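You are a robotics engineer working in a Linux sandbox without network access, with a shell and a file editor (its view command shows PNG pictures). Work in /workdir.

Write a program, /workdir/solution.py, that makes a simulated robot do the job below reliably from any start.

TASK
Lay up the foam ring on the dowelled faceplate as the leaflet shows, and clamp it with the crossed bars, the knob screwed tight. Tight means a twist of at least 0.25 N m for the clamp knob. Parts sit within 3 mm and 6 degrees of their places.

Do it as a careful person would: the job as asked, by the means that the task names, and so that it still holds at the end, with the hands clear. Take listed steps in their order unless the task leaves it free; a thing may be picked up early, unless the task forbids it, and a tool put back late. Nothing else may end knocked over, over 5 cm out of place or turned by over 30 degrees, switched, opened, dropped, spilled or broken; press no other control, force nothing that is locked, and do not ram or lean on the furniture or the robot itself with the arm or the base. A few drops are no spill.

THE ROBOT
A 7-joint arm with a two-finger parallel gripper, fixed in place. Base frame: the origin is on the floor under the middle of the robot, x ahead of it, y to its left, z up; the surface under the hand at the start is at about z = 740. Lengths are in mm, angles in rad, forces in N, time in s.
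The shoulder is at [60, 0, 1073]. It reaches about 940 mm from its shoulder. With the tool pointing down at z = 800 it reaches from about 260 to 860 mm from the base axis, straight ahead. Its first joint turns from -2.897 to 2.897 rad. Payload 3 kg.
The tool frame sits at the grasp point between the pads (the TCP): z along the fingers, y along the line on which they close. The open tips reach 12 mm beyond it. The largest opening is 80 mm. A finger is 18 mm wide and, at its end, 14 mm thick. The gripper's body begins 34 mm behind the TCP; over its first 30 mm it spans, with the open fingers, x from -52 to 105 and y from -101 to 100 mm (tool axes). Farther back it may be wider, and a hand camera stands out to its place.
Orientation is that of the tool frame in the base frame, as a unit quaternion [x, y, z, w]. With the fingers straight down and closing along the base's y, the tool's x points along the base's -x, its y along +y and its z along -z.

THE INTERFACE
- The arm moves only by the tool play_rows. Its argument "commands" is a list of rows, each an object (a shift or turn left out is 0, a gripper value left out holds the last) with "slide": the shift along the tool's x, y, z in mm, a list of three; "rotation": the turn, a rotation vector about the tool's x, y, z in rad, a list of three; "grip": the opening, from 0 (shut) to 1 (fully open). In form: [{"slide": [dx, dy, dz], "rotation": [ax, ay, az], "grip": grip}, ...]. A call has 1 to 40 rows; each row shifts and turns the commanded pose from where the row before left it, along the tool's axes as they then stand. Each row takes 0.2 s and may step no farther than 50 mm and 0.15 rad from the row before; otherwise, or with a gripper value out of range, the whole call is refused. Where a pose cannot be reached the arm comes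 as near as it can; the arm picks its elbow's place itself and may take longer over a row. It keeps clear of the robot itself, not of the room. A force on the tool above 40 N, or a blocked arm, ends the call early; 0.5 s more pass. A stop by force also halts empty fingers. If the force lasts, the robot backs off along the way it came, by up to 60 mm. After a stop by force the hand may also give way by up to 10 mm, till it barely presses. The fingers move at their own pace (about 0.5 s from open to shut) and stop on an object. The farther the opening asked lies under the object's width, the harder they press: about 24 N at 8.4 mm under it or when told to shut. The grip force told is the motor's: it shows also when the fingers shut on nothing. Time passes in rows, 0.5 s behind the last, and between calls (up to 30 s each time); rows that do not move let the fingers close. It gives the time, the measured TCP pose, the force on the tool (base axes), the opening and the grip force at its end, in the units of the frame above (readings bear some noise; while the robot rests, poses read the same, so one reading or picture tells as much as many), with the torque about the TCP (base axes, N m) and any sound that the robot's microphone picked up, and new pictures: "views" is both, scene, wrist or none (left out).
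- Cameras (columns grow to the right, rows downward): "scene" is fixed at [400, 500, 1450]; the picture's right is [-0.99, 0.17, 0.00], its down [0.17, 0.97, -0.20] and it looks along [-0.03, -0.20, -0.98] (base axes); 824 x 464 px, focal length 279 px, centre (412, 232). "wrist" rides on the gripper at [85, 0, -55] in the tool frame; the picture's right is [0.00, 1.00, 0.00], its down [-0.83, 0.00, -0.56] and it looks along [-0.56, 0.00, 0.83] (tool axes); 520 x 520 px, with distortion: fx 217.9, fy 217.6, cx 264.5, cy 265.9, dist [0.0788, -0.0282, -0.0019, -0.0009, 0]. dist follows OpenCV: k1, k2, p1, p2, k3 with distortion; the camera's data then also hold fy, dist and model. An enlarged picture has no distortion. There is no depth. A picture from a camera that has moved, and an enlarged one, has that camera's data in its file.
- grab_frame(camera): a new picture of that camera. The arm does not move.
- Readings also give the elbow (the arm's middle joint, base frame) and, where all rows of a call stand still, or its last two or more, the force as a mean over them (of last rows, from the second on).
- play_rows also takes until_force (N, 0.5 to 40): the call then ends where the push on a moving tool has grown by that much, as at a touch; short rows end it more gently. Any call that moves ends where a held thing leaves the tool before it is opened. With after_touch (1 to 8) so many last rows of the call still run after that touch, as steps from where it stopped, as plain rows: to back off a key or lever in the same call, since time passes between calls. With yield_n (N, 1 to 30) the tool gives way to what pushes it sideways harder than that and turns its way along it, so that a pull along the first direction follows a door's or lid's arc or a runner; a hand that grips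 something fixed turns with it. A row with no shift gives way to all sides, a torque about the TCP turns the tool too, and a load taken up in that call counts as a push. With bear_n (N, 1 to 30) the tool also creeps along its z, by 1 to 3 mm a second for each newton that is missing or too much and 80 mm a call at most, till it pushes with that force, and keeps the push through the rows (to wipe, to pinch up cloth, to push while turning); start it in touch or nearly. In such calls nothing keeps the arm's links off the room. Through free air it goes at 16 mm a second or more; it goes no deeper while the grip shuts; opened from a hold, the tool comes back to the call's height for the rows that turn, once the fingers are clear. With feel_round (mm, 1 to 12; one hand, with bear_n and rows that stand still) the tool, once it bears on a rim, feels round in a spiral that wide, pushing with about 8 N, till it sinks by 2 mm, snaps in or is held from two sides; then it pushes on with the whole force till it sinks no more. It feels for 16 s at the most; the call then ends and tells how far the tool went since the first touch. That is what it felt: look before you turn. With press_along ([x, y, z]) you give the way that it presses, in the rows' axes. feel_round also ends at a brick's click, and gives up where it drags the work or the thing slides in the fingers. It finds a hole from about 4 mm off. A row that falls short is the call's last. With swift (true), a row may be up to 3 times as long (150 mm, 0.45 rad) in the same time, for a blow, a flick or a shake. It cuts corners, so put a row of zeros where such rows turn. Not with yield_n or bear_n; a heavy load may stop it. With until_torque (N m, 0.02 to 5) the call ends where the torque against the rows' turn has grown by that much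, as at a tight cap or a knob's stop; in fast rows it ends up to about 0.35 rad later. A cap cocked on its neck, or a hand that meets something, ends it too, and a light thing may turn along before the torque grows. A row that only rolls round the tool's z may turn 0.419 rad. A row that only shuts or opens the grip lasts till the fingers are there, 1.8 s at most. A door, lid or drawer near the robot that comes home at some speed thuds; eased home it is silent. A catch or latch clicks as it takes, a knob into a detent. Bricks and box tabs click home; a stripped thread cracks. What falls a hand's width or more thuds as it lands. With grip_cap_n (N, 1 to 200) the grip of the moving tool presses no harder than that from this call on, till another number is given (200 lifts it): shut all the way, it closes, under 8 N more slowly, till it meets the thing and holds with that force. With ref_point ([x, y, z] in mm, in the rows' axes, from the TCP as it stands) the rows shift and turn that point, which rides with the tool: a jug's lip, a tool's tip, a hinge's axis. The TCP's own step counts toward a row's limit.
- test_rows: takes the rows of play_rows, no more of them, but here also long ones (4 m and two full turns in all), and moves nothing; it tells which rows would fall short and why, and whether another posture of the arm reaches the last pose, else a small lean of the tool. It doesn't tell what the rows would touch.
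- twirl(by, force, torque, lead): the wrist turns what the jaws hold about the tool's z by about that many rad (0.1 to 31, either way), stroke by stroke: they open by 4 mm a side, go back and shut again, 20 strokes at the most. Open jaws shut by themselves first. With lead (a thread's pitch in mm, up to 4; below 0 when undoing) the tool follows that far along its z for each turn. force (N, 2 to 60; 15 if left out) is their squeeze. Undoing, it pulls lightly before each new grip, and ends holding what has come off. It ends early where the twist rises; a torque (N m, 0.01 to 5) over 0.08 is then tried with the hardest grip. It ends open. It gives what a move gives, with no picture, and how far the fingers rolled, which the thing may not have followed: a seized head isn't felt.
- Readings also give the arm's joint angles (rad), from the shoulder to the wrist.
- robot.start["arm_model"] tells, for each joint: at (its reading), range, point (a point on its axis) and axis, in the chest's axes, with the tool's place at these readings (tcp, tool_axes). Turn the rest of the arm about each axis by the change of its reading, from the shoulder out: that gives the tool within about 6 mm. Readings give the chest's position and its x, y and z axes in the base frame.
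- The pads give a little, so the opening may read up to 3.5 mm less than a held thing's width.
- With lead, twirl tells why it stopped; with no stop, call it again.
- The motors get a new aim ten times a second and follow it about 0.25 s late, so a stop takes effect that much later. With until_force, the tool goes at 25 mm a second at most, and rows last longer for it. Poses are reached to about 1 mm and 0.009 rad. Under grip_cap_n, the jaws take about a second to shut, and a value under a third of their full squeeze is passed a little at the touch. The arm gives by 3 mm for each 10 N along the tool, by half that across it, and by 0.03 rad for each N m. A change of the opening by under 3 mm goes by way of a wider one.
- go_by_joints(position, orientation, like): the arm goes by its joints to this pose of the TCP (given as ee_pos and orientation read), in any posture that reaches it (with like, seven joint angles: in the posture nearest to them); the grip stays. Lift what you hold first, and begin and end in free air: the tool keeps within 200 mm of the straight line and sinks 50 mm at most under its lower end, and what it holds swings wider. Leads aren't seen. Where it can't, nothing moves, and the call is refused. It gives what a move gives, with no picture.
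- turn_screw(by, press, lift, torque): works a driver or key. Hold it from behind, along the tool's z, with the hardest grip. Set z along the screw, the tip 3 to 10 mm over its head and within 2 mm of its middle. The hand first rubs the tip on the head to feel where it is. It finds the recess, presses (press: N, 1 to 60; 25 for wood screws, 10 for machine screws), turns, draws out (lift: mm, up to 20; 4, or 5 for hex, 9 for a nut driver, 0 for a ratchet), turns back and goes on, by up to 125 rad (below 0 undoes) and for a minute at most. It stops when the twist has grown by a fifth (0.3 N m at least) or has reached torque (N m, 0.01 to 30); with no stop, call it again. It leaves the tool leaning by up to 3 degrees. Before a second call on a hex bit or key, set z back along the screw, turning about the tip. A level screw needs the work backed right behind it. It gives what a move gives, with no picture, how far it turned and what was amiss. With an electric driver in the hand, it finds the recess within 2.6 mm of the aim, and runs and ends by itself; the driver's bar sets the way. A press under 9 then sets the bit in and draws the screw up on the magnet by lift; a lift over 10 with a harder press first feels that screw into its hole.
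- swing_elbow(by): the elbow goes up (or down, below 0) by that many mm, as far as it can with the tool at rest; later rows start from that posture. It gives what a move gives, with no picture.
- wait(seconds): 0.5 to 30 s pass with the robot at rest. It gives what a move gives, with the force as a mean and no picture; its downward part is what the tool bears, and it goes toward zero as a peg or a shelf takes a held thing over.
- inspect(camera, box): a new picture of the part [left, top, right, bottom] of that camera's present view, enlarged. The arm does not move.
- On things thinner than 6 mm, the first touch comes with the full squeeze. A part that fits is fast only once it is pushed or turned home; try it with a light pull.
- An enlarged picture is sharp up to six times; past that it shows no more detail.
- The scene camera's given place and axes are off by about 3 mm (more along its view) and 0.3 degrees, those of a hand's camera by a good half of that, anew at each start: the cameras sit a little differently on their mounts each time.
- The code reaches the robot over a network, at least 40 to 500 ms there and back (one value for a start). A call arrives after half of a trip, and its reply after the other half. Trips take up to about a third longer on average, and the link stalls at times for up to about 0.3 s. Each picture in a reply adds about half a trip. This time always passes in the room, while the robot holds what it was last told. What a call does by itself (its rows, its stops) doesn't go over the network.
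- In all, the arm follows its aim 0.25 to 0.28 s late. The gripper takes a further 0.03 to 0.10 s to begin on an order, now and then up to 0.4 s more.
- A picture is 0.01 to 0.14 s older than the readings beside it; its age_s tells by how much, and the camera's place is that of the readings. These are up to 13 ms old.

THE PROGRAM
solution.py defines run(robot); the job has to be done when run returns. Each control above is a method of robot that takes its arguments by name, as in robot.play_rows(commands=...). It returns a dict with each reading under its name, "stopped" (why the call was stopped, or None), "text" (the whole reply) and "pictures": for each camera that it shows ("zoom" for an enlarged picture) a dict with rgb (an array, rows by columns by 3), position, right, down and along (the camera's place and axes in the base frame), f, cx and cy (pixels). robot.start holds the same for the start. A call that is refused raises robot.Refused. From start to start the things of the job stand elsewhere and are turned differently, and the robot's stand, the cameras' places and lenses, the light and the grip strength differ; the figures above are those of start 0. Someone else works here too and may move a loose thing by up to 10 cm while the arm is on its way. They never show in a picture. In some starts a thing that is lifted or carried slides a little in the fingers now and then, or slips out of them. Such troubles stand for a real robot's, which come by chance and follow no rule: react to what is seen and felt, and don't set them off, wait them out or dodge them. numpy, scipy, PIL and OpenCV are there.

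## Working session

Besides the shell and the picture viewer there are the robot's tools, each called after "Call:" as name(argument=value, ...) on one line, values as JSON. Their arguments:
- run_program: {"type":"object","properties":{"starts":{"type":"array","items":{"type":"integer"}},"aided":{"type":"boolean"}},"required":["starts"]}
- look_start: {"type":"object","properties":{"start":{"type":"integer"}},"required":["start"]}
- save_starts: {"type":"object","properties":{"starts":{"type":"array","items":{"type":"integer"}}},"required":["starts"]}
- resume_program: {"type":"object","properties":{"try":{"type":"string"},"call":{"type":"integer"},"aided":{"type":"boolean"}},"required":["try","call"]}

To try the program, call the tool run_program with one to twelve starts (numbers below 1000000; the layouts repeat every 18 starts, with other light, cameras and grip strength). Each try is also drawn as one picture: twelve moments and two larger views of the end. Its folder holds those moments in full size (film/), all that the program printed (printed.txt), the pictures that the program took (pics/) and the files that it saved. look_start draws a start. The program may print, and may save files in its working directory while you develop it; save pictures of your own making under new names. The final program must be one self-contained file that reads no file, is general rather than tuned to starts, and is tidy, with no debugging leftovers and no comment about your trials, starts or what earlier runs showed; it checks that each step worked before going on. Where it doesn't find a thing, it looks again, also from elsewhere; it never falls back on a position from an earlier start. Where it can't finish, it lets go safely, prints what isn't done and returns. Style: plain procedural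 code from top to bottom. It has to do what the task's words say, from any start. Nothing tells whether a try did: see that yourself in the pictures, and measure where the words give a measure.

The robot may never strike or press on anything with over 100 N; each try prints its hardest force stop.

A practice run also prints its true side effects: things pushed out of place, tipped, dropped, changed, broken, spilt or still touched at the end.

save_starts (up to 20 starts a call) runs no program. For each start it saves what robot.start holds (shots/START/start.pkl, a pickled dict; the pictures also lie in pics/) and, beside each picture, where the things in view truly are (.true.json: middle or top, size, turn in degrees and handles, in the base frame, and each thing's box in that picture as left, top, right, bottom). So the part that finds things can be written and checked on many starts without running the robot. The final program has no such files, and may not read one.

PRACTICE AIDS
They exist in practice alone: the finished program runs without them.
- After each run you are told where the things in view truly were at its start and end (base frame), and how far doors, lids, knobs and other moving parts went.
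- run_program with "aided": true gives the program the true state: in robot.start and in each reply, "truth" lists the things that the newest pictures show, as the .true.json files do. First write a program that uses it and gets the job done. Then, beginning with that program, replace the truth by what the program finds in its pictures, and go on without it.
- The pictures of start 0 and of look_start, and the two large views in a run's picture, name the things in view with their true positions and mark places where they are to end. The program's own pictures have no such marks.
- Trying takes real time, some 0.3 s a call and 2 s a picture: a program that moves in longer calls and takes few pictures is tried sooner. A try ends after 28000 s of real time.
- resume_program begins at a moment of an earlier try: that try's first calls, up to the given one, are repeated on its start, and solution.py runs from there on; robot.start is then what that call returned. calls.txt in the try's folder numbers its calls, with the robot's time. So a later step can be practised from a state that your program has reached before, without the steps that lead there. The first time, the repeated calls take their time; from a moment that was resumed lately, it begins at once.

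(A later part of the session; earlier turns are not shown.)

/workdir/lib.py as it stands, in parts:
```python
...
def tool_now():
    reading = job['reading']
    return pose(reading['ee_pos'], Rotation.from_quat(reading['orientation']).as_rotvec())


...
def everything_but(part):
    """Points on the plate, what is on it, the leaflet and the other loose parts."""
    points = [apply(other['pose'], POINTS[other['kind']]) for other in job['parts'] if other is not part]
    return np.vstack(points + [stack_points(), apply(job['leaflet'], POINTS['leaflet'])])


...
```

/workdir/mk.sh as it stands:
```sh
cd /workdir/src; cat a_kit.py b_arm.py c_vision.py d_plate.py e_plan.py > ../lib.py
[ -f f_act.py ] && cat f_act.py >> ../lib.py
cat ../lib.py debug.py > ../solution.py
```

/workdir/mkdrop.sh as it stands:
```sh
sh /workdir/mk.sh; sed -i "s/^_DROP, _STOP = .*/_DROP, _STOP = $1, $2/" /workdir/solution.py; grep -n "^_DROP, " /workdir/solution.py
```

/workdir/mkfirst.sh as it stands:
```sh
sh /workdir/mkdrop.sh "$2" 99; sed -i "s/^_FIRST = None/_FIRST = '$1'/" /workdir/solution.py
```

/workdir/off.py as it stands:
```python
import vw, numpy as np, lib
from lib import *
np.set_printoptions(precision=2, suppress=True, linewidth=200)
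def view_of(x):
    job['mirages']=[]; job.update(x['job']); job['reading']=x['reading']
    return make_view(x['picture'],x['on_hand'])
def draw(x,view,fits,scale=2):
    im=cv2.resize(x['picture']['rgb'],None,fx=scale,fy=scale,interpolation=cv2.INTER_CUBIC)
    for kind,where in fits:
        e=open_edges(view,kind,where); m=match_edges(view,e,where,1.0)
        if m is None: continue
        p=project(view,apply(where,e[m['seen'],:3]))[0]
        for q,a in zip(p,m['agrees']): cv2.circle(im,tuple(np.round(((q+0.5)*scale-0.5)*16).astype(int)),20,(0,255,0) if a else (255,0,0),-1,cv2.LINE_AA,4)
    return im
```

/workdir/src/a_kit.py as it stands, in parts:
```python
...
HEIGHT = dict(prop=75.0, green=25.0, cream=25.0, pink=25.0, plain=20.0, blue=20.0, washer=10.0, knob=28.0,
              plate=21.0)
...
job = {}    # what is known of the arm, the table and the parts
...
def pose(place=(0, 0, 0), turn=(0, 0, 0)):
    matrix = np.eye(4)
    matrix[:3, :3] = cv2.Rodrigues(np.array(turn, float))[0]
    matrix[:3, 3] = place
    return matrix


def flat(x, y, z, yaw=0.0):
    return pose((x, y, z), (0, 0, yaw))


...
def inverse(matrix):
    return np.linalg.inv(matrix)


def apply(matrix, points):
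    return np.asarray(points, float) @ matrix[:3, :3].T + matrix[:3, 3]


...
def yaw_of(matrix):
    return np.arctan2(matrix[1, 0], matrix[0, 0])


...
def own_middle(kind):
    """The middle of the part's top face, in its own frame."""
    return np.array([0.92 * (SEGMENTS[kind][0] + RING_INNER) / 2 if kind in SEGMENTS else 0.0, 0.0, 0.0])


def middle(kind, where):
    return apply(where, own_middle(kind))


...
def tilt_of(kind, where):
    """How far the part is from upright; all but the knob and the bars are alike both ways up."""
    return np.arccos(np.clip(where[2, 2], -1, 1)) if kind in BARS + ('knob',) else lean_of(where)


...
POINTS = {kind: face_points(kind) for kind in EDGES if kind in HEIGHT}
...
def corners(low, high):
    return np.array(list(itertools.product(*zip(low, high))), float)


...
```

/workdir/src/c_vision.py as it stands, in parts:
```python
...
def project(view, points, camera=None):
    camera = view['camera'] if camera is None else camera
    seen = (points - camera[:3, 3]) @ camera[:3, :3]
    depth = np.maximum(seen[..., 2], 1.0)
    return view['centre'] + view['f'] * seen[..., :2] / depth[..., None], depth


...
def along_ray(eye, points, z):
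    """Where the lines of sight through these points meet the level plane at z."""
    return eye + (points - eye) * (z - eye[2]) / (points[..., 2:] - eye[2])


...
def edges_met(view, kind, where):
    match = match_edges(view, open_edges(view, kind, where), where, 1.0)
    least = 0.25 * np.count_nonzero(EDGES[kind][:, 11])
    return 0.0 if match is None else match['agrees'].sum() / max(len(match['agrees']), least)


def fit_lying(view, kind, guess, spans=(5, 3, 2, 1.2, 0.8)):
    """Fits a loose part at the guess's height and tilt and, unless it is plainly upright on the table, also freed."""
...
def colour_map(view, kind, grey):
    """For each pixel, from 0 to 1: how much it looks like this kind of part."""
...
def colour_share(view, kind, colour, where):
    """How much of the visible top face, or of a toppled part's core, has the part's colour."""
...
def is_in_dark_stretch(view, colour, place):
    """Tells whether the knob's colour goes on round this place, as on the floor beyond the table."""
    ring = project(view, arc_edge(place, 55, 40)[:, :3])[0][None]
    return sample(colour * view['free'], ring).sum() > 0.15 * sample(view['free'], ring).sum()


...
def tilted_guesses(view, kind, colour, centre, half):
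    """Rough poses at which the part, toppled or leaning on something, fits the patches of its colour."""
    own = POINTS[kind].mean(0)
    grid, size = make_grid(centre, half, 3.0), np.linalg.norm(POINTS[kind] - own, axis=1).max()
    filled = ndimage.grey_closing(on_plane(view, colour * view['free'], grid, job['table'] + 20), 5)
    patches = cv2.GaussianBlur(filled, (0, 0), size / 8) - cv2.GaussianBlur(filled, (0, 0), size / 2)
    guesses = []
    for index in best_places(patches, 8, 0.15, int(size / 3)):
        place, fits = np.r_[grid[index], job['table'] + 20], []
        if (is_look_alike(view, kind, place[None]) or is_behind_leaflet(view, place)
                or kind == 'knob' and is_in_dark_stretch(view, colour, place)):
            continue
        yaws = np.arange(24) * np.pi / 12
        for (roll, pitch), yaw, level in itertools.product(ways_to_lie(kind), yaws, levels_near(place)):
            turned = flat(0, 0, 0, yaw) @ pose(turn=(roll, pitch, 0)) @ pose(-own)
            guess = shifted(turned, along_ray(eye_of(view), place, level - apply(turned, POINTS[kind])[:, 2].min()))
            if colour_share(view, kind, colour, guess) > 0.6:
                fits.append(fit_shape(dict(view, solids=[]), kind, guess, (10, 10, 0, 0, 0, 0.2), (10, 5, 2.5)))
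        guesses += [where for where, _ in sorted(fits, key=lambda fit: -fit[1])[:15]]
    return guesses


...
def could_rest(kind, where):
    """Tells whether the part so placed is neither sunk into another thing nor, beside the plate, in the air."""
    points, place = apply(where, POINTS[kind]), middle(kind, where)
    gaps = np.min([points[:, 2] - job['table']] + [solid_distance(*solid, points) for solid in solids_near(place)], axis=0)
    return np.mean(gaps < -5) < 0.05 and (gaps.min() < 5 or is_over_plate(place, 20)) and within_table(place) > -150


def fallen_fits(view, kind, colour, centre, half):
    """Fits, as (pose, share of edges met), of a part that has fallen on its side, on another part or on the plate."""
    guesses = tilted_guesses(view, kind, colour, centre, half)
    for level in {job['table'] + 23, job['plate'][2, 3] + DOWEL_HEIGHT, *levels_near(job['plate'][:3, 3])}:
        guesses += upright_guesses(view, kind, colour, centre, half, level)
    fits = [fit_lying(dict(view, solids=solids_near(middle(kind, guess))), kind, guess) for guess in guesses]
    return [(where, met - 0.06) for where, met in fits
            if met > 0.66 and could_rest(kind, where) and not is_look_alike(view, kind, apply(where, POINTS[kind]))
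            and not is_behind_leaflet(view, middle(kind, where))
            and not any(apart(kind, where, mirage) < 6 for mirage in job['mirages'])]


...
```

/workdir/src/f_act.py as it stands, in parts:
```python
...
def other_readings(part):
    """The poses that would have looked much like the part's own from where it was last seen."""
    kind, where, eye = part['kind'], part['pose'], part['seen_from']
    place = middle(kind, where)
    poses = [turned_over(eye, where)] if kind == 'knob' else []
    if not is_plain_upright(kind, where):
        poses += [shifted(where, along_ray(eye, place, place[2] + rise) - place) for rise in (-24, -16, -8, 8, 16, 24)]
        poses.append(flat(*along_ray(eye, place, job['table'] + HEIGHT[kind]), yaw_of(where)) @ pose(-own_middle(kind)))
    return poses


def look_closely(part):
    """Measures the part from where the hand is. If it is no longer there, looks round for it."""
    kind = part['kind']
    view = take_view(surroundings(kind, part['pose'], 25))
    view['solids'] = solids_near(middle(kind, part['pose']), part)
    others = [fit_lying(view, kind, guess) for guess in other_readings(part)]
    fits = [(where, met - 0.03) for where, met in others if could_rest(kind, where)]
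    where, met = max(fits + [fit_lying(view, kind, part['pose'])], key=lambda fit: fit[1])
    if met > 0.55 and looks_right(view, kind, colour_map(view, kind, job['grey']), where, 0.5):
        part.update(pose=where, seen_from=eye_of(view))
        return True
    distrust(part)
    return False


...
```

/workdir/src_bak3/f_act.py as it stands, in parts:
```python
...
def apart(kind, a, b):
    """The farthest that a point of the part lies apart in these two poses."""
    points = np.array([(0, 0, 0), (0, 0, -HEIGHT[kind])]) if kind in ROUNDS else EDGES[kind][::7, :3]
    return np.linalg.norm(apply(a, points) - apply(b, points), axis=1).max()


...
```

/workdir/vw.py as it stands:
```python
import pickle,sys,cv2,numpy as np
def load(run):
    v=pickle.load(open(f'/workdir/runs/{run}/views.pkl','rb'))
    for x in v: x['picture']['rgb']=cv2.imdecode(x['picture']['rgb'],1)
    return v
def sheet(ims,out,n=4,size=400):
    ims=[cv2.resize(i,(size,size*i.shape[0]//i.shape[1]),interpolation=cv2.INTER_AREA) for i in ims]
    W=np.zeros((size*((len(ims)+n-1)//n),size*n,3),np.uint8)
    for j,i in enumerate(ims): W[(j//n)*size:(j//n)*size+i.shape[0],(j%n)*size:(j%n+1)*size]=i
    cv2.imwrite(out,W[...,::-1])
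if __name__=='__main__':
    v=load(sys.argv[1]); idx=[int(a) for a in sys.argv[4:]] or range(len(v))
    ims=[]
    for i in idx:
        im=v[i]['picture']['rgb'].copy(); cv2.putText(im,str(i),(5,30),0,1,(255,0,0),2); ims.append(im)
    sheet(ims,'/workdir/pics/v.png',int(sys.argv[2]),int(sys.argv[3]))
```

```bash
cd /workdir; python3 - <<'EOF'
def sub(f,a,b):
    s=open(f).read(); assert s.count(a)==1,(f,a,s.count(a)); open(f,'w').write(s.replace(a,b))
sub('src/c_vision.py',"and not any(apart(kind, where, mirage) < 6 for mirage in job['mirages'])]","and sum(apart(kind, where, mirage) < 6 for mirage in job['mirages']) < 2]")
sub('src/f_act.py',"""    place = middle(kind, where)
    poses = [turned_over""","""    own = POINTS[kind].mean(0)
    place = apply(where, own)
    poses = [turned_over""")
sub('src/f_act.py',"""        poses.append(flat(*along_ray(eye, place, job['table'] + HEIGHT[kind]), yaw_of(where)) @ pose(-own_middle(kind)))
""","""        poses.append(flat(*along_ray(eye, place, job['table'] + HEIGHT[kind] + own[2]), yaw_of(where)) @ pose(-own))
""")
sub('src/f_act.py',"others = [fit_lying(view, kind, guess) for guess in other_readings(part)]","others = [fit_lying(view, kind, guess, (9, 5, 3, 2, 1.2, 0.8)) for guess in other_readings(part)]")
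EOF
sh mk.sh; cat > t12.py <<'EOF'
from off import *
import sys
for a in sys.argv[1:]:
    run,kind=a.split(':'); V=vw.load(run)
    for i,x in enumerate(V):
        if x['by']!='look_closely' or not x['fits'] or x['fits'][0][0]!=kind: continue
        v=view_of(x); P=[p for p in job['parts'] if p['kind']==kind]
        part=min(P,key=lambda p:np.linalg.norm(middle(kind,p['pose'])-tool_now()[:3,3])); t0=tilt_of(kind,part['pose']); p0=middle(kind,part['pose'])
        lib.take_view=lambda *a: v; lib.distrust=lambda p: None
        if 'seen_from' not in part: continue
        ok=look_closely(part)
        print(run,i,'was',round(t0,2),p0,'->',ok,round(tilt_of(kind,part['pose']),2),middle(kind,part['pose']),round(edges_met(v,kind,part['pose']),2))
EOF
python3 t12.py 030_start1:knob 030_start12:knob 030_start10:knob 030_start4:knob 029_start10:knob | head -60
```

```text
030_start1 11 was 0.0 [571.69 542.31 768.49] -> True 0.0 [571.63 542.8  768.49] 0.94
030_start1 17 was 3.14 [373.81 589.15 740.49] -> True 3.14 [373.84 589.56 740.49] 0.94
030_start1 31 was 3.14 [658.68  -6.2  740.49] -> True 3.14 [657.8   -5.88 740.49] 0.89
030_start1 33 was 0.8 [649.38  -9.54 767.89] -> False 0.8 [649.38  -9.54 767.89] 0.15
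030_start1 43 was 3.14 [658.35  -5.98 740.49] -> True 3.14 [657.98  -6.1  740.49] 0.92
030_start1 56 was 3.14 [658.77  -6.39 740.49] -> True 3.14 [657.94  -5.94 740.49] 0.89
030_start1 58 was 3.14 [658.37  -6.23 740.49] -> True 3.14 [657.79  -6.16 740.49] 0.89
030_start1 68 was 3.14 [657.96  -5.99 740.49] -> True 3.14 [657.88  -5.97 740.49] 0.89
030_start1 78 was 3.14 [658.31  -5.87 740.49] -> True 3.14 [657.99  -6.14 740.49] 0.93
030_start1 88 was 3.14 [658.18  -6.18 740.49] -> True 3.14 [657.97  -6.03 740.49] 0.87
030_start1 98 was 3.14 [658.31  -6.13 740.49] -> True 3.14 [658.09  -6.05 740.49] 0.88
030_start1 111 was 3.14 [658.55  -6.11 740.49] -> True 3.14 [657.7   -5.97 740.49] 0.98
030_start1 124 was 3.14 [658.28  -6.13 740.49] -> True 3.14 [657.94  -5.96 740.49] 0.91
030_start1 134 was 3.14 [658.17  -6.01 740.49] -> True 3.14 [657.96  -6.2  740.49] 0.9
030_start1 144 was 3.14 [658.13  -6.15 740.49] -> True 3.14 [658.06  -6.08 740.49] 0.9
030_start12 11 was 0.0 [ 246.39 -616.94  768.7 ] -> False 0.0 [ 246.39 -616.94  768.7 ] 0.07
030_start12 13 was 0.0 [ 196.14 -613.97  768.7 ] -> True 0.0 [ 196.61 -613.29  768.7 ] 0.87
030_start12 19 was 3.14 [ 428.84 -517.9   740.7 ] -> True 3.14 [ 428.87 -517.99  740.7 ] 0.82
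030_start12 22 was 3.14 [-230.78 -630.91  740.7 ] -> True 3.14 [-231.55 -630.59  740.7 ] 0.87
030_start12 25 was 0.0 [-204.01 -619.69  768.7 ] -> True 0.0 [-204.4  -619.51  768.7 ] 0.89
030_start12 37 was 3.14 [-195.33 -494.35  740.7 ] -> True 3.14 [-195.3 -494.4  740.7] 0.91
030_start12 40 was 1.57 [-246.9  -636.33  762.7 ] -> True 1.57 [-246.32 -635.25  762.7 ] 0.87
030_start12 43 was 0.0 [-225.15 -626.12  768.7 ] -> True 0.0 [-225.42 -625.57  768.7 ] 0.89
030_start10 11 was 0.0 [616.4  459.31 768.42] -> True 0.0 [615.35 459.33 768.42] 0.95
030_start10 17 was 0.8 [601.76 477.37 767.82] -> True 0.8 [601.7  478.05 767.82] 0.85
030_start10 19 was 0.8 [627.75 469.6  767.82] -> True 0.84 [627.47 468.62 768.05] 0.91
030_start10 22 was 0.0 [434.11 165.57 768.42] -> True 0.0 [433.45 165.39 768.42] 0.88
030_start10 28 was 0.0 [432.74 165.54 768.42] -> True 0.0 [431.91 165.36 768.42] 0.85
030_start4 11 was 0.0 [633.94 170.06 768.65] -> True 0.0 [634.25 170.88 768.65] 0.95
030_start4 17 was 0.0 [636.48 169.27 768.65] -> True 0.0 [635.97 169.57 768.65] 0.91
030_start4 23 was 0.0 [636.25 169.48 768.65] -> True 0.0 [636.14 169.7  768.65] 0.92
029_start10 0 was 0.0 [615.69 459.77 768.63] -> True 0.0 [615.61 459.26 768.63] 0.92
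029_start10 6 was 3.14 [521.52 487.74 740.63] -> True 3.14 [521.57 487.61 740.63] 0.86
029_start10 12 was 0.8 [438.76  73.91 768.03] -> False 0.8 [438.76  73.91 768.03] 0.07
029_start10 14 was 1.59 [603.34 -90.56 765.2 ] -> False 1.59 [603.34 -90.56 765.2 ] 0.28
029_start10 15 was 1.54 [609.78 -97.28 764.69] -> True 1.39 [608.22 -91.93 797.65] 0.68
029_start10 31 was 1.57 [ 46.73 794.41 762.63] -> False 1.57 [ 46.73 794.41 762.63] 0.32
029_start10 34 was 1.57 [223.64 264.07 764.39] -> False 1.57 [223.64 264.07 764.39] 0.05
029_start10 37 was 1.54 [229.66 268.7  764.13] -> False 1.54 [229.66 268.7  764.13] 0.04
029_start10 39 was 1.57 [438.74  94.8  762.63] -> False 1.57 [438.74  94.8  762.63] 0.34
029_start10 40 was 1.57 [434.93  95.48 762.63] -> True 1.46 [434.41  95.69 759.82] 0.64
029_start10 41 was 1.45 [436.    94.13 760.3 ] -> True 1.45 [437.21  92.35 760.3 ] 0.57
029_start10 42 was 1.45 [438.12  91.47 760.3 ] -> True 1.45 [438.04  90.95 760.3 ] 0.59
```

```bash
cd /workdir; cat t6.py; cat simplan.py; time python3 t6.py 2>&1 | tail -25
```

```text
import pickle,sys,time,numpy as np
from lib import *
np.set_printoptions(precision=2, suppress=True, linewidth=200)
L=pickle.load(open('layouts.pkl','rb'))
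rng=np.random.default_rng(1)
def setup(plate,parts):
    job.update(table=740.,plate=plate,leaflet=plate@flat(285,0,-21),placed=[],parts=[dict(kind=k,pose=p,failures=0) for k,p in parts])
    points = apply(inverse(job['leaflet']), everything_but(None))
    low, high = points.min(0), points.max(0) * (0, 1, 0)
    job['stretch'] = cv2.convexHull(apply(job['leaflet'], corners(low, high))[:, :2].astype(np.float32))
if __name__=='__main__':
 for i,(plate,parts) in enumerate(L):
  for rep in range(6):
    setup(plate,parts)
    c=[p for p in job['parts'] if p['kind']=='prop']
    if not c: continue
    part=c[0]; o=part['pose'][:3,3].copy()
    for k in range(200):
        w=flat(o[0]+rng.normal()*45,o[1]+rng.normal()*45,757,rng.uniform(0,6.28))@pose(turn=(0,np.pi/2,0))@pose((0,0,37.5))
        if solid_distance('prop',w,obstacles(part,w)).min()>0: break
    part['pose']=w; t=time.time(); spots=free_spots(part)
    how,plan='right',plan_righting(part,w,spots)
    if plan is None: how,plan='move ',plan_moving(part,spots)
    gap=solid_distance('prop',w,obstacles(part,w)).min()
    if plan is None: print(i,'NONE r=%.0f gap %.0f'%(polar(w[:3,3])[0],gap),len(spots),len(list(side_grasps(part,w))),(plan_slide(part) or [None])[0],'%.1fs'%(time.time()-t)); continue
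    g,tool=plan
    if 0: print(i,how,'r=%.0f gap %.0f pick lean %.2f turn %.2f ->'%(polar(w[:3,3])[0],gap,lean_of(w@g),wrist_turn(w@g)),'lean %.2f tilt %.2f r=%.0f turn %.1f'%(lean_of(tool),tilt_of('prop',tool@inverse(g)),polar(tool[:3,3])[0],wrist_turn(tool)),'%.1fs'%(time.time()-t))
import pickle,sys,time,numpy as np
from lib import *
L=pickle.load(open('layouts.pkl','rb'))
def sim(plate,parts):
    job.update(table=740.,plate=plate,leaflet=plate@flat(285,0,-21),placed=[],parts=[dict(kind=k,pose=p,failures=0) for k,p in parts])
    pts=np.vstack([apply(p,EDGES[k][:,:3]) for k,p in parts]+[apply(plate,EDGES['rim'][:,:3])])
    job['stretch']=cv2.convexHull(pts[:,:2].astype(np.float32))
    log=[]
    for kind in STEPS:
        c=[p for p in job['parts'] if p['kind']==kind]
        if not c: log.append('?'+kind); continue
        plans=[(plan_pick(p),p) for p in c]
        ok=[x for x in plans if x[0][1] is not None]
        if not ok:
            p=c[0]; s=plan_slide(p)
            if s is None: log.append(f'FAIL {kind} r={polar(middle(kind,p["pose"]))[0]:.0f}'); forget(p); continue
            log.append(f'slide {kind} r={polar(middle(kind,p["pose"]))[0]:.0f} d={np.linalg.norm(s[0]):.0f} lean={lean_of(s[1]):.1f}')
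            p['pose']=shifted(p['pose'],s[0]); ok=[(plan_pick(p),p)]
        (cost,g),p=max(ok,key=lambda x:x[0][0])
        if cost>2.5: log.append(f'{kind} c={cost:.1f} l={lean_of(g):.2f} room={hand_clearance(p["pose"]@g,grip_width(kind)+13,obstacles(p,p["pose"])):.0f}')
        job['placed'].append((kind,seat_for(kind,p['pose'],g))); forget(p)
    return log
if __name__=='__main__':
  for i,(plate,parts) in enumerate(L):
    t=time.time(); log=sim(plate,parts); print(i,f'{time.time()-t:.0f}s','; '.join(log))
1 NONE r=764 gap 30 16 0 [-13.86   5.74   0.  ] 4.0s
3 NONE r=773 gap 9 25 0 [ 0. 15.  0.] 1.2s
3 NONE r=725 gap 3 25 0 [-13.39  32.34   0.  ] 10.1s
4 NONE r=621 gap 9 25 0 [15.  0.  0.] 3.3s
6 NONE r=536 gap 15 25 0 [-10.61 -10.61   0.  ] 8.2s
7 NONE r=558 gap 6 25 0 [28.  0.  0.] 10.8s
8 NONE r=534 gap 1 25 0 [15.  0.  0.] 2.7s
11 NONE r=589 gap 14 25 0 [15.  0.  0.] 4.5s
12 NONE r=760 gap 34 25 0 [10.61 10.61  0.  ] 3.0s
13 NONE r=810 gap 16 25 0 [-15.   0.   0.] 2.3s
13 NONE r=847 gap 14 25 0 [-25.87 -10.72   0.  ] 1.5s
15 NONE r=678 gap 22 25 0 [-10.61  10.61   0.  ] 5.5s
15 NONE r=675 gap 22 25 0 [-5.74 13.86  0.  ] 3.9s
16 NONE r=791 gap 8 25 0 [24.75 24.75  0.  ] 3.9s
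16 NONE r=764 gap 12 25 0 [15.  0.  0.] 2.8s
17 NONE r=780 gap 3 25 0 None 0.9s
real	3m46.456s
user	3m37.084s
sys	0m0.880s
```

```bash
cd /workdir; python3 - <<'EOF'
s=open('simplan.py').read()
a=s.index("    pts=np.vstack"); b=s.index("    log=[]")
s=s[:a]+"""    points = apply(inverse(job['leaflet']), everything_but(None))
    low, high = points.min(0), points.max(0) * (0, 1, 0)
    job['stretch'] = cv2.convexHull(apply(job['leaflet'], corners(low, high))[:, :2].astype(np.float32))
"""+s[b:]
open('simplan.py','w').write(s)
EOF
python3 simplan.py | cut -c1-260; sh mkfirst.sh knob "[('knob',0),('knob',0)]"
```

```text
0 2s cream c=2.6 l=0.12 room=24; cream c=3.1 l=0.00 room=5; slide plain r=863 d=70 lean=0.4; ?knob
1 1s cream c=2.8 l=0.00 room=6; ?knob
2 2s slide pink r=861 d=70 lean=0.4; ?knob
3 2s cream c=3.1 l=0.00 room=11; slide pink r=869 d=100 lean=0.6; plain c=4.0 l=0.40 room=35; ?knob
4 3s slide cream r=885 d=100 lean=0.6; ?knob
5 1s cream c=2.6 l=0.12 room=43; pink c=2.6 l=0.25 room=17; ?knob
6 1s green c=3.0 l=0.25 room=15; ?knob
7 1s cream c=4.6 l=0.25 room=30; cream c=4.7 l=0.00 room=5; slide plain r=848 d=45 lean=0.4; ?knob
8 2s cream c=4.2 l=0.40 room=22; slide plain r=881 d=100 lean=0.6; ?knob
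9 2s cream c=3.9 l=0.12 room=5; pink c=2.6 l=0.12 room=33; slide blue r=861 d=100 lean=0.6; ?knob
10 2s ?knob
11 2s slide plain r=846 d=70 lean=0.4; ?knob
12 1s pink c=5.8 l=0.40 room=18; ?knob
13 2s pink c=2.5 l=0.25 room=14; ?knob
14 1s cream c=5.8 l=0.40 room=23; ?knob
15 2s cream c=3.7 l=0.25 room=44; ?knob
16 2s cream c=3.6 l=0.12 room=24; slide plain r=877 d=100 lean=0.6; ?knob
17 1s cream c=3.3 l=0.12 room=7; ?knob
1724:_DROP, _STOP = [('knob',0),('knob',0)], 99
```

Call:
run_program(starts=[1,2,7,15])

```text
start 1: the program ran to its end; ended at 284 s after 117 calls; force stops 0; side effects: none; picture: runs/032_start1/film.png
truly, at the start (base frame, mm): green foam segment middle [172.0, 521.0, 752.0], turned 57.0 degrees; green foam segment middle [265.0, 745.0, 752.0], turned 41.0 degrees; green foam segment middle [573.0, 154.0, 752.0], turned -138.0 degrees; green foam segment middle [581.0, 401.0, 752.0], turned -136.0 degrees; cream foam segment middle [120.0, 608.0, 752.0], turned 44.0 degrees; cream foam segment middle [148.0, 790.0, 752.0], turned -112.0 degrees; cream foam segment middle [445.0, 279.0, 752.0], turned -144.0 degrees; cream foam segment middle [684.0, 342.0, 752.0], turned 74.0 degrees; pink foam segment middle [27.0, 639.0, 752.0], turned 50.0 degrees; pink foam segment middle [323.0, 658.0, 752.0], turned 48.0 degrees; pink foam segment middle [495.0, 198.0, 752.0], turned -135.0 degrees; pink foam segment middle [797.0, 113.0, 752.0], turned 43.0 degrees; centre prop middle [494.0, 632.0, 777.0], turned 64.0 degrees; plain clamp bar middle [-75.0, 762.0, 750.0], turned -71.0 degrees; blue clamp bar middle [682.0, 152.0, 750.0], turned 45.0 degrees; thick washer middle [449.0, 581.0, 745.0], turned -96.0 degrees
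truly, at the end (base frame, mm): green foam segment middle [172.0, 521.0, 752.0], turned 57.0 degrees; green foam segment middle [265.0, 745.0, 752.0], turned 41.0 degrees; green foam segment middle [573.0, 154.0, 752.0], turned -138.0 degrees; green foam segment middle [581.0, 401.0, 752.0], turned -136.0 degrees; cream foam segment middle [120.0, 608.0, 752.0], turned 44.0 degrees; cream foam segment middle [148.0, 790.0, 752.0], turned -112.0 degrees; cream foam segment middle [445.0, 279.0, 752.0], turned -144.0 degrees; cream foam segment middle [684.0, 342.0, 752.0], turned 74.0 degrees; pink foam segment middle [27.0, 639.0, 752.0], turned 50.0 degrees; pink foam segment middle [323.0, 658.0, 752.0], turned 48.0 degrees; pink foam segment middle [495.0, 198.0, 752.0], turned -135.0 degrees; pink foam segment middle [797.0, 113.0, 752.0], turned 43.0 degrees; centre prop middle [494.0, 632.0, 777.0], turned 64.0 degrees; plain clamp bar middle [-75.0, 762.0, 750.0], turned -71.0 degrees; blue clamp bar middle [682.0, 152.0, 750.0], turned 45.0 degrees; thick washer middle [449.0, 581.0, 745.0], turned -96.0 degrees
recovered all knob 0.0028277410094476644
cpu 82 views 34 placed 0

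start 2: the program ran to its end; ended at 161 s after 76 calls; force stops 0; side effects: none; picture: runs/032_start2/film.png
truly, at the start (base frame, mm): green foam segment middle [598.0, 43.0, 752.0], turned -47.0 degrees; green foam segment middle [800.0, -58.0, 752.0], turned -46.0 degrees; green foam segment middle [234.0, -383.0, 752.0], turned 134.0 degrees; green foam segment middle [454.0, -353.0, 752.0], turned 134.0 degrees; cream foam segment middle [655.0, 124.0, 752.0], turned -44.0 degrees; cream foam segment middle [846.0, 30.0, 752.0], turned 140.0 degrees; cream foam segment middle [340.0, -222.0, 752.0], turned 132.0 degrees; cream foam segment middle [397.0, -418.0, 752.0], turned 135.0 degrees; pink foam segment middle [884.0, 257.0, 752.0], turned 140.0 degrees; pink foam segment middle [729.0, -126.0, 752.0], turned -47.0 degrees; pink foam segment middle [277.0, -288.0, 752.0], turned 136.0 degrees; pink foam segment middle [341.0, -621.0, 752.0], turned 19.0 degrees; centre prop middle [671.0, -287.0, 777.0], turned -141.0 degrees; plain clamp bar middle [842.0, 139.0, 750.0], turned -44.0 degrees; blue clamp bar middle [110.0, -474.0, 750.0], turned 95.0 degrees; thick washer middle [486.0, -531.0, 745.0], turned 17.0 degrees
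truly, at the end (base frame, mm): green foam segment middle [598.0, 43.0, 752.0], turned -47.0 degrees; green foam segment middle [234.0, -383.0, 752.0], turned 134.0 degrees; green foam segment middle [454.0, -353.0, 752.0], turned 134.0 degrees; cream foam segment middle [655.0, 124.0, 752.0], turned -44.0 degrees; cream foam segment middle [340.0, -222.0, 752.0], turned 132.0 degrees; cream foam segment middle [397.0, -418.0, 752.0], turned 135.0 degrees; pink foam segment middle [729.0, -126.0, 752.0], turned -47.0 degrees; pink foam segment middle [277.0, -288.0, 752.0], turned 136.0 degrees; pink foam segment middle [341.0, -621.0, 752.0], turned 19.0 degrees; centre prop middle [671.0, -287.0, 777.0], turned -141.0 degrees; blue clamp bar middle [110.0, -474.0, 750.0], turned 95.0 degrees; thick washer middle [486.0, -531.0, 745.0], turned 17.0 degrees; clamp knob middle [641.0, -351.0, 754.0], turned 176.0 degrees; leaflet middle [774.0, -439.0, 873.0], turned -135.0 degrees; dowelled faceplate middle [516.0, -148.0, 812.0], turned -135.0 degrees
recovered all knob 0.006000627098339203
cpu 43 views 25 placed 0

start 7: the program ran to its end; ended at 206 s after 87 calls; force stops 0; side effects: none; picture: runs/032_start7/film.png
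truly, at the start (base frame, mm): green foam segment middle [326.0, 443.0, 752.0], turned 3.0 degrees; green foam segment middle [592.0, 545.0, 752.0], turned -16.0 degrees; green foam segment middle [363.0, -106.0, 752.0], turned 174.0 degrees; green foam segment middle [536.0, 78.0, 752.0], turned 173.0 degrees; cream foam segment middle [343.0, 530.0, 752.0], turned -1.0 degrees; cream foam segment middle [533.0, 694.0, 752.0], turned -10.0 degrees; cream foam segment middle [329.0, 77.0, 752.0], turned 180.0 degrees; cream foam segment middle [553.0, -12.0, 752.0], turned -177.0 degrees; pink foam segment middle [335.0, 643.0, 752.0], turned -30.0 degrees; pink foam segment middle [519.0, 440.0, 752.0], turned -7.0 degrees; pink foam segment middle [310.0, -9.0, 752.0], turned 2.0 degrees; pink foam segment middle [560.0, -134.0, 752.0], turned -160.0 degrees; centre prop middle [578.0, 233.0, 777.0], turned 5.0 degrees; plain clamp bar middle [360.0, 793.0, 750.0], turned -174.0 degrees; blue clamp bar middle [400.0, -248.0, 750.0], turned -10.0 degrees; thick washer middle [575.0, 299.0, 745.0], turned 86.0 degrees
truly, at the end (base frame, mm): green foam segment middle [326.0, 443.0, 752.0], turned 3.0 degrees; green foam segment middle [592.0, 545.0, 752.0], turned -16.0 degrees; green foam segment middle [363.0, -106.0, 752.0], turned 174.0 degrees; green foam segment middle [536.0, 78.0, 752.0], turned 173.0 degrees; cream foam segment middle [343.0, 530.0, 752.0], turned -1.0 degrees; cream foam segment middle [533.0, 694.0, 752.0], turned -10.0 degrees; cream foam segment middle [329.0, 77.0, 752.0], turned 180.0 degrees; cream foam segment middle [553.0, -12.0, 752.0], turned -177.0 degrees; pink foam segment middle [335.0, 643.0, 752.0], turned -30.0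 degrees; pink foam segment middle [519.0, 440.0, 752.0], turned -7.0 degrees; pink foam segment middle [310.0, -9.0, 752.0], turned 2.0 degrees; pink foam segment middle [560.0, -134.0, 752.0], turned -160.0 degrees; centre prop middle [578.0, 233.0, 777.0], turned 5.0 degrees; plain clamp bar middle [360.0, 793.0, 750.0], turned -174.0 degrees; blue clamp bar middle [400.0, -248.0, 750.0], turned -10.0 degrees; clamp knob middle [582.0, 151.0, 754.0], turned -97.0 degrees
recovered all knob 0.003999456777329302
cpu 46 views 27 placed 0

start 15: the program ran to its end; ended at 219 s after 96 calls; force stops 0; side effects: none; picture: runs/032_start15/film.png
truly, at the start (base frame, mm): green foam segment middle [326.0, 438.0, 752.0], turned 3.0 degrees; green foam segment middle [544.0, 527.0, 752.0], turned -4.0 degrees; green foam segment middle [377.0, -173.0, 752.0], turned 85.0 degrees; green foam segment middle [536.0, 84.0, 752.0], turned -178.0 degrees; cream foam segment middle [356.0, 539.0, 752.0], turned 4.0 degrees; cream foam segment middle [597.0, 631.0, 752.0], turned -17.0 degrees; cream foam segment middle [359.0, 79.0, 752.0], turned 169.0 degrees; cream foam segment middle [537.0, -19.0, 752.0], turned 179.0 degrees; pink foam segment middle [333.0, 631.0, 752.0], turned 3.0 degrees; pink foam segment middle [520.0, 443.0, 752.0], turned 1.0 degrees; pink foam segment middle [325.0, -22.0, 752.0], turned 175.0 degrees; pink foam segment middle [591.0, -104.0, 752.0], turned -172.0 degrees; centre prop middle [586.0, 349.0, 777.0], turned -179.0 degrees; plain clamp bar middle [393.0, 702.0, 750.0], turned -179.0 degrees; blue clamp bar middle [485.0, -257.0, 750.0], turned 67.0 degrees; thick washer middle [616.0, 291.0, 745.0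], turned -129.0 degrees
truly, at the end (base frame, mm): green foam segment middle [326.0, 438.0, 752.0], turned 3.0 degrees; green foam segment middle [544.0, 527.0, 752.0], turned -4.0 degrees; green foam segment middle [377.0, -173.0, 752.0], turned 85.0 degrees; green foam segment middle [536.0, 84.0, 752.0], turned -178.0 degrees; cream foam segment middle [356.0, 539.0, 752.0], turned 4.0 degrees; cream foam segment middle [597.0, 631.0, 752.0], turned -17.0 degrees; cream foam segment middle [359.0, 79.0, 752.0], turned 169.0 degrees; cream foam segment middle [537.0, -19.0, 752.0], turned 179.0 degrees; pink foam segment middle [333.0, 631.0, 752.0], turned 3.0 degrees; pink foam segment middle [520.0, 443.0, 752.0], turned 1.0 degrees; pink foam segment middle [325.0, -22.0, 752.0], turned 175.0 degrees; pink foam segment middle [591.0, -104.0, 752.0], turned -172.0 degrees; centre prop middle [586.0, 349.0, 777.0], turned -179.0 degrees; plain clamp bar middle [393.0, 702.0, 750.0], turned -179.0 degrees; blue clamp bar middle [485.0, -257.0, 750.0], turned 67.0 degrees; thick washer middle [616.0, 291.0, 745.0], turned -129.0 degrees
recovered all knob 0.00200017335583278
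cpu 56 views 29 placed 0
```

```bash
cd /workdir; for s in 1 2 7 15; do echo "== $s"; grep -E "DROPPED|FALLEN|STAND|MOVING|GONE|slide |SHORT" runs/032_start$s/log.txt | cut -c1-150 | head -22; done
```

```text
== 1
  31   70.4 DROPPED at [570.4 541.7 936.7]
  40   83.6 find_parts FALLEN knob [(array([630.97, 511.03, 740.45]), 3.14, 0.77)]
  59  131.4 find_parts FALLEN knob []
  59  131.4 stand_up STAND UP tilt 1.85 True
  61  147.2 find_parts FALLEN knob []
  63  158.2 find_parts FALLEN knob []
  66  173.7 find_parts FALLEN knob [(array([645.92, -16.06, 762.45]), 1.57, 0.78)]
  93  237.3 DROPPED at [663.1   0.  938. ]
 102  254.0 find_parts FALLEN knob [(array([663.52,  -0.59, 768.45]), 0.0, 0.89)]
== 2
  31   69.0 DROPPED at [ 644.5 -352.   937. ]
  40   83.2 find_parts FALLEN knob [(array([ 645.29, -352.41,  768.71]), 0.0, 0.83)]
  52  112.2 DROPPED at [ 642.7 -351.7  936.9]
  61  126.1 find_parts FALLEN knob [(array([ 643.07, -351.89,  768.71]), 0.0, 0.82)]
== 7
  31   84.3 slide knob [-10.72 -25.87   0.  ] lean 0.00
  41  103.5 DROPPED at [580.7 151.9 938.6]
  50  119.3 find_parts FALLEN knob [(array([580.38, 153.86, 768.58]), 0.0, 0.83)]
  62  149.5 DROPPED at [581.3 150.6 934.4]
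  71  165.1 find_parts FALLEN knob [(array([581.51, 151.15, 768.58]), 0.0, 0.85)]
== 15
  31   71.7 DROPPED at [643.4 169.6 936.5]
  40   85.9 find_parts FALLEN knob [(array([642.46, 169.07, 768.43]), 0.0, 0.83)]
  52  112.3 DROPPED at [643.  171.9 939.2]
  61  126.5 find_parts FALLEN knob []
  63  133.0 find_parts FALLEN knob []
  65  141.7 find_parts FALLEN knob [(array([657.69, 502.25, 740.43]), 3.14, 0.8)]
  83  194.6 stand_up STAND UP tilt 1.85 True
```

```bash
cd /workdir; grep -E "VIEW" runs/032_start1/log.txt | awk '$1>=57 && $1<=67'; grep -E "VIEW" runs/032_start15/log.txt | awk '$1>=57 && $1<=65'; cat > t9.py <<'EOF'
import sys,time
from off import *
V=vw.load('032_start1'); ims=[]
for i in [j for j,x in enumerate(V) if 57<=x['call']<=67]:
    x=V[i]; v=view_of(x)
    print([ (middle('knob',p['pose']),tilt_of('knob',p['pose'])) for p in job['parts'] if p['kind']=='knob'])
    job['parts']=[p for p in job['parts'] if p['kind']!='knob']
    colour=colour_map(v,'knob',job['grey'])
    c=np.array([650,-10,760.])
    G=tilted_guesses(v,'knob',colour,c,50)
    print(i,len(G),is_in_dark_stretch(v,colour,c))
    F=sorted([fit_lying(v,'knob',g) for g in G],key=lambda f:-f[1])
    for w,m in F[:3]:
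        print(middle('knob',w).round(1),round(tilt_of('knob',w),2),round(m,2),could_rest('knob',w),round(colour_share(v,'knob',colour,w),2))
    p=np.clip(project(v,c[None])[0][0].astype(int),30,490)
    x['picture']['rgb']=np.clip(x['picture']['rgb']*2.,0,255).astype(np.uint8)
    im=draw(x,v,[('knob',F[0][0])] if F else [],8); ims.append(im[8*p[1]-220:8*p[1]+220,8*p[0]-220:8*p[0]+220])
vw.sheet(ims,'pics/v.png',4,380)
EOF
python3 t9.py
```

```text
  59  131.4 VIEW 19 look_over
  61  147.2 VIEW 20 look_over
  63  158.2 VIEW 21 look_over
  66  173.7 VIEW 22 look_over
  57  120.5 VIEW 19 fell_on_pins
  59  123.0 VIEW 20 look_over
  61  126.5 VIEW 21 look_over
  63  133.0 VIEW 22 look_over
  65  141.7 VIEW 23 look_over
[(array([646.25, -21.71, 761.56]), np.float64(1.848237689853359))]
19 15 False
[661.4 -15.8 767.8] 0.8 0.65 True 0.79
[639.4 -15.8 786.8] 1.84 0.62 False 0.81
[646.2 -16.4 762.4] 1.57 0.61 True 0.89
[]
20 0 False
[]
21 0 False
[]
22 15 False
[645.9 -16.1 762.4] 1.57 0.78 True 0.9
[645.9 -16.  762.4] 1.57 0.77 True 0.9
[663.6  -6.9 767.8] 0.8 0.56 True 0.82
```

View /workdir/pics/v.png

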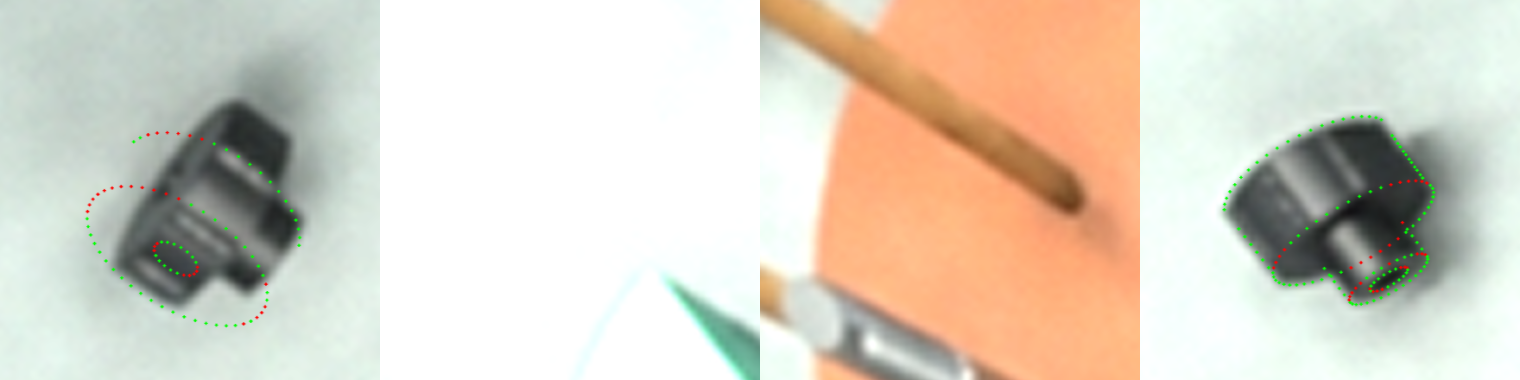

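```bash
cd /workdir; cat > lint.py <<'EOF'
import ast,re,sys
s=open('lib.py').read(); t=ast.parse(s)
for i,l in enumerate(s.split('\n'),1):
    if len(l)>120: print(i,len(l),l.strip()[:60])
    if l!=l.rstrip(): print('trailing',i)
names=[]
for n in t.body:
    if isinstance(n,ast.FunctionDef): names.append(n.name)
    if isinstance(n,ast.Assign):
        for g in n.targets: names+=[x.id for x in ast.walk(g) if isinstance(x,ast.Name) and isinstance(x.ctx,ast.Store)]
loads=[x.id for x in ast.walk(t) if isinstance(x,ast.Name) and isinstance(x.ctx,ast.Load)]
print('unused',[n for n in names if n not in loads and n!='run'])
import builtins
top=set(names)|{'np','cv2','itertools','ndimage','KDTree','Rotation'}|set(dir(builtins))
for f in t.body:
    if isinstance(f,ast.FunctionDef):
        st={x.id for x in ast.walk(f) if isinstance(x,ast.Name) and isinstance(x.ctx,ast.Store)}|{a.arg for x in ast.walk(f) if isinstance(x,ast.arguments) for a in x.args+([x.kwarg] if x.kwarg else [])}|{x.name for x in ast.walk(f) if isinstance(x,(ast.FunctionDef,ast.ExceptHandler)) and x is not f and x.name}
        ld={x.id for x in ast.walk(f) if isinstance(x,ast.Name) and isinstance(x.ctx,ast.Load)}
        if st-ld-{'_'}: print(f.name,'unused local',st-ld-{'_'})
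        if ld-st-top: print(f.name,'undefined',ld-st-top)
        if st&set(names): print(f.name,'shadows',st&set(names))
print(len(s.split('\n')),'lines')
EOF
sh mk.sh; python3 lint.py
```

```text
396 124 path.append(pose(place, lean_a + share * (lean_b - lean_a)) 
424 122 centre=np.array([picture['cx'], picture['cy']]) - 0.5, log=n
618 129 return np.clip(np.minimum((width - off_hue) / 8, np.minimum(
695 129 return any(np.mean(solid_distance(part['kind'], part['pose']
739 123 gaps = np.min([points[:, 2] - job['table']] + [solid_distanc
761 122 others = [fit for fit in fallen_fits(view, kind, colour, cen
835 121 fits = [fit_shape(view, 'plate', rim @ flat(0, 0, 0, turns[i
1099 128 for lean, spot, turn in itertools.product((0.0, 0.2, 0.4, 0.
unused []
lean_and_yaw shadows {'middle'}
best_places shadows {'apart'}
tool_at_seat unused local {'kind'}
1647 lines
```

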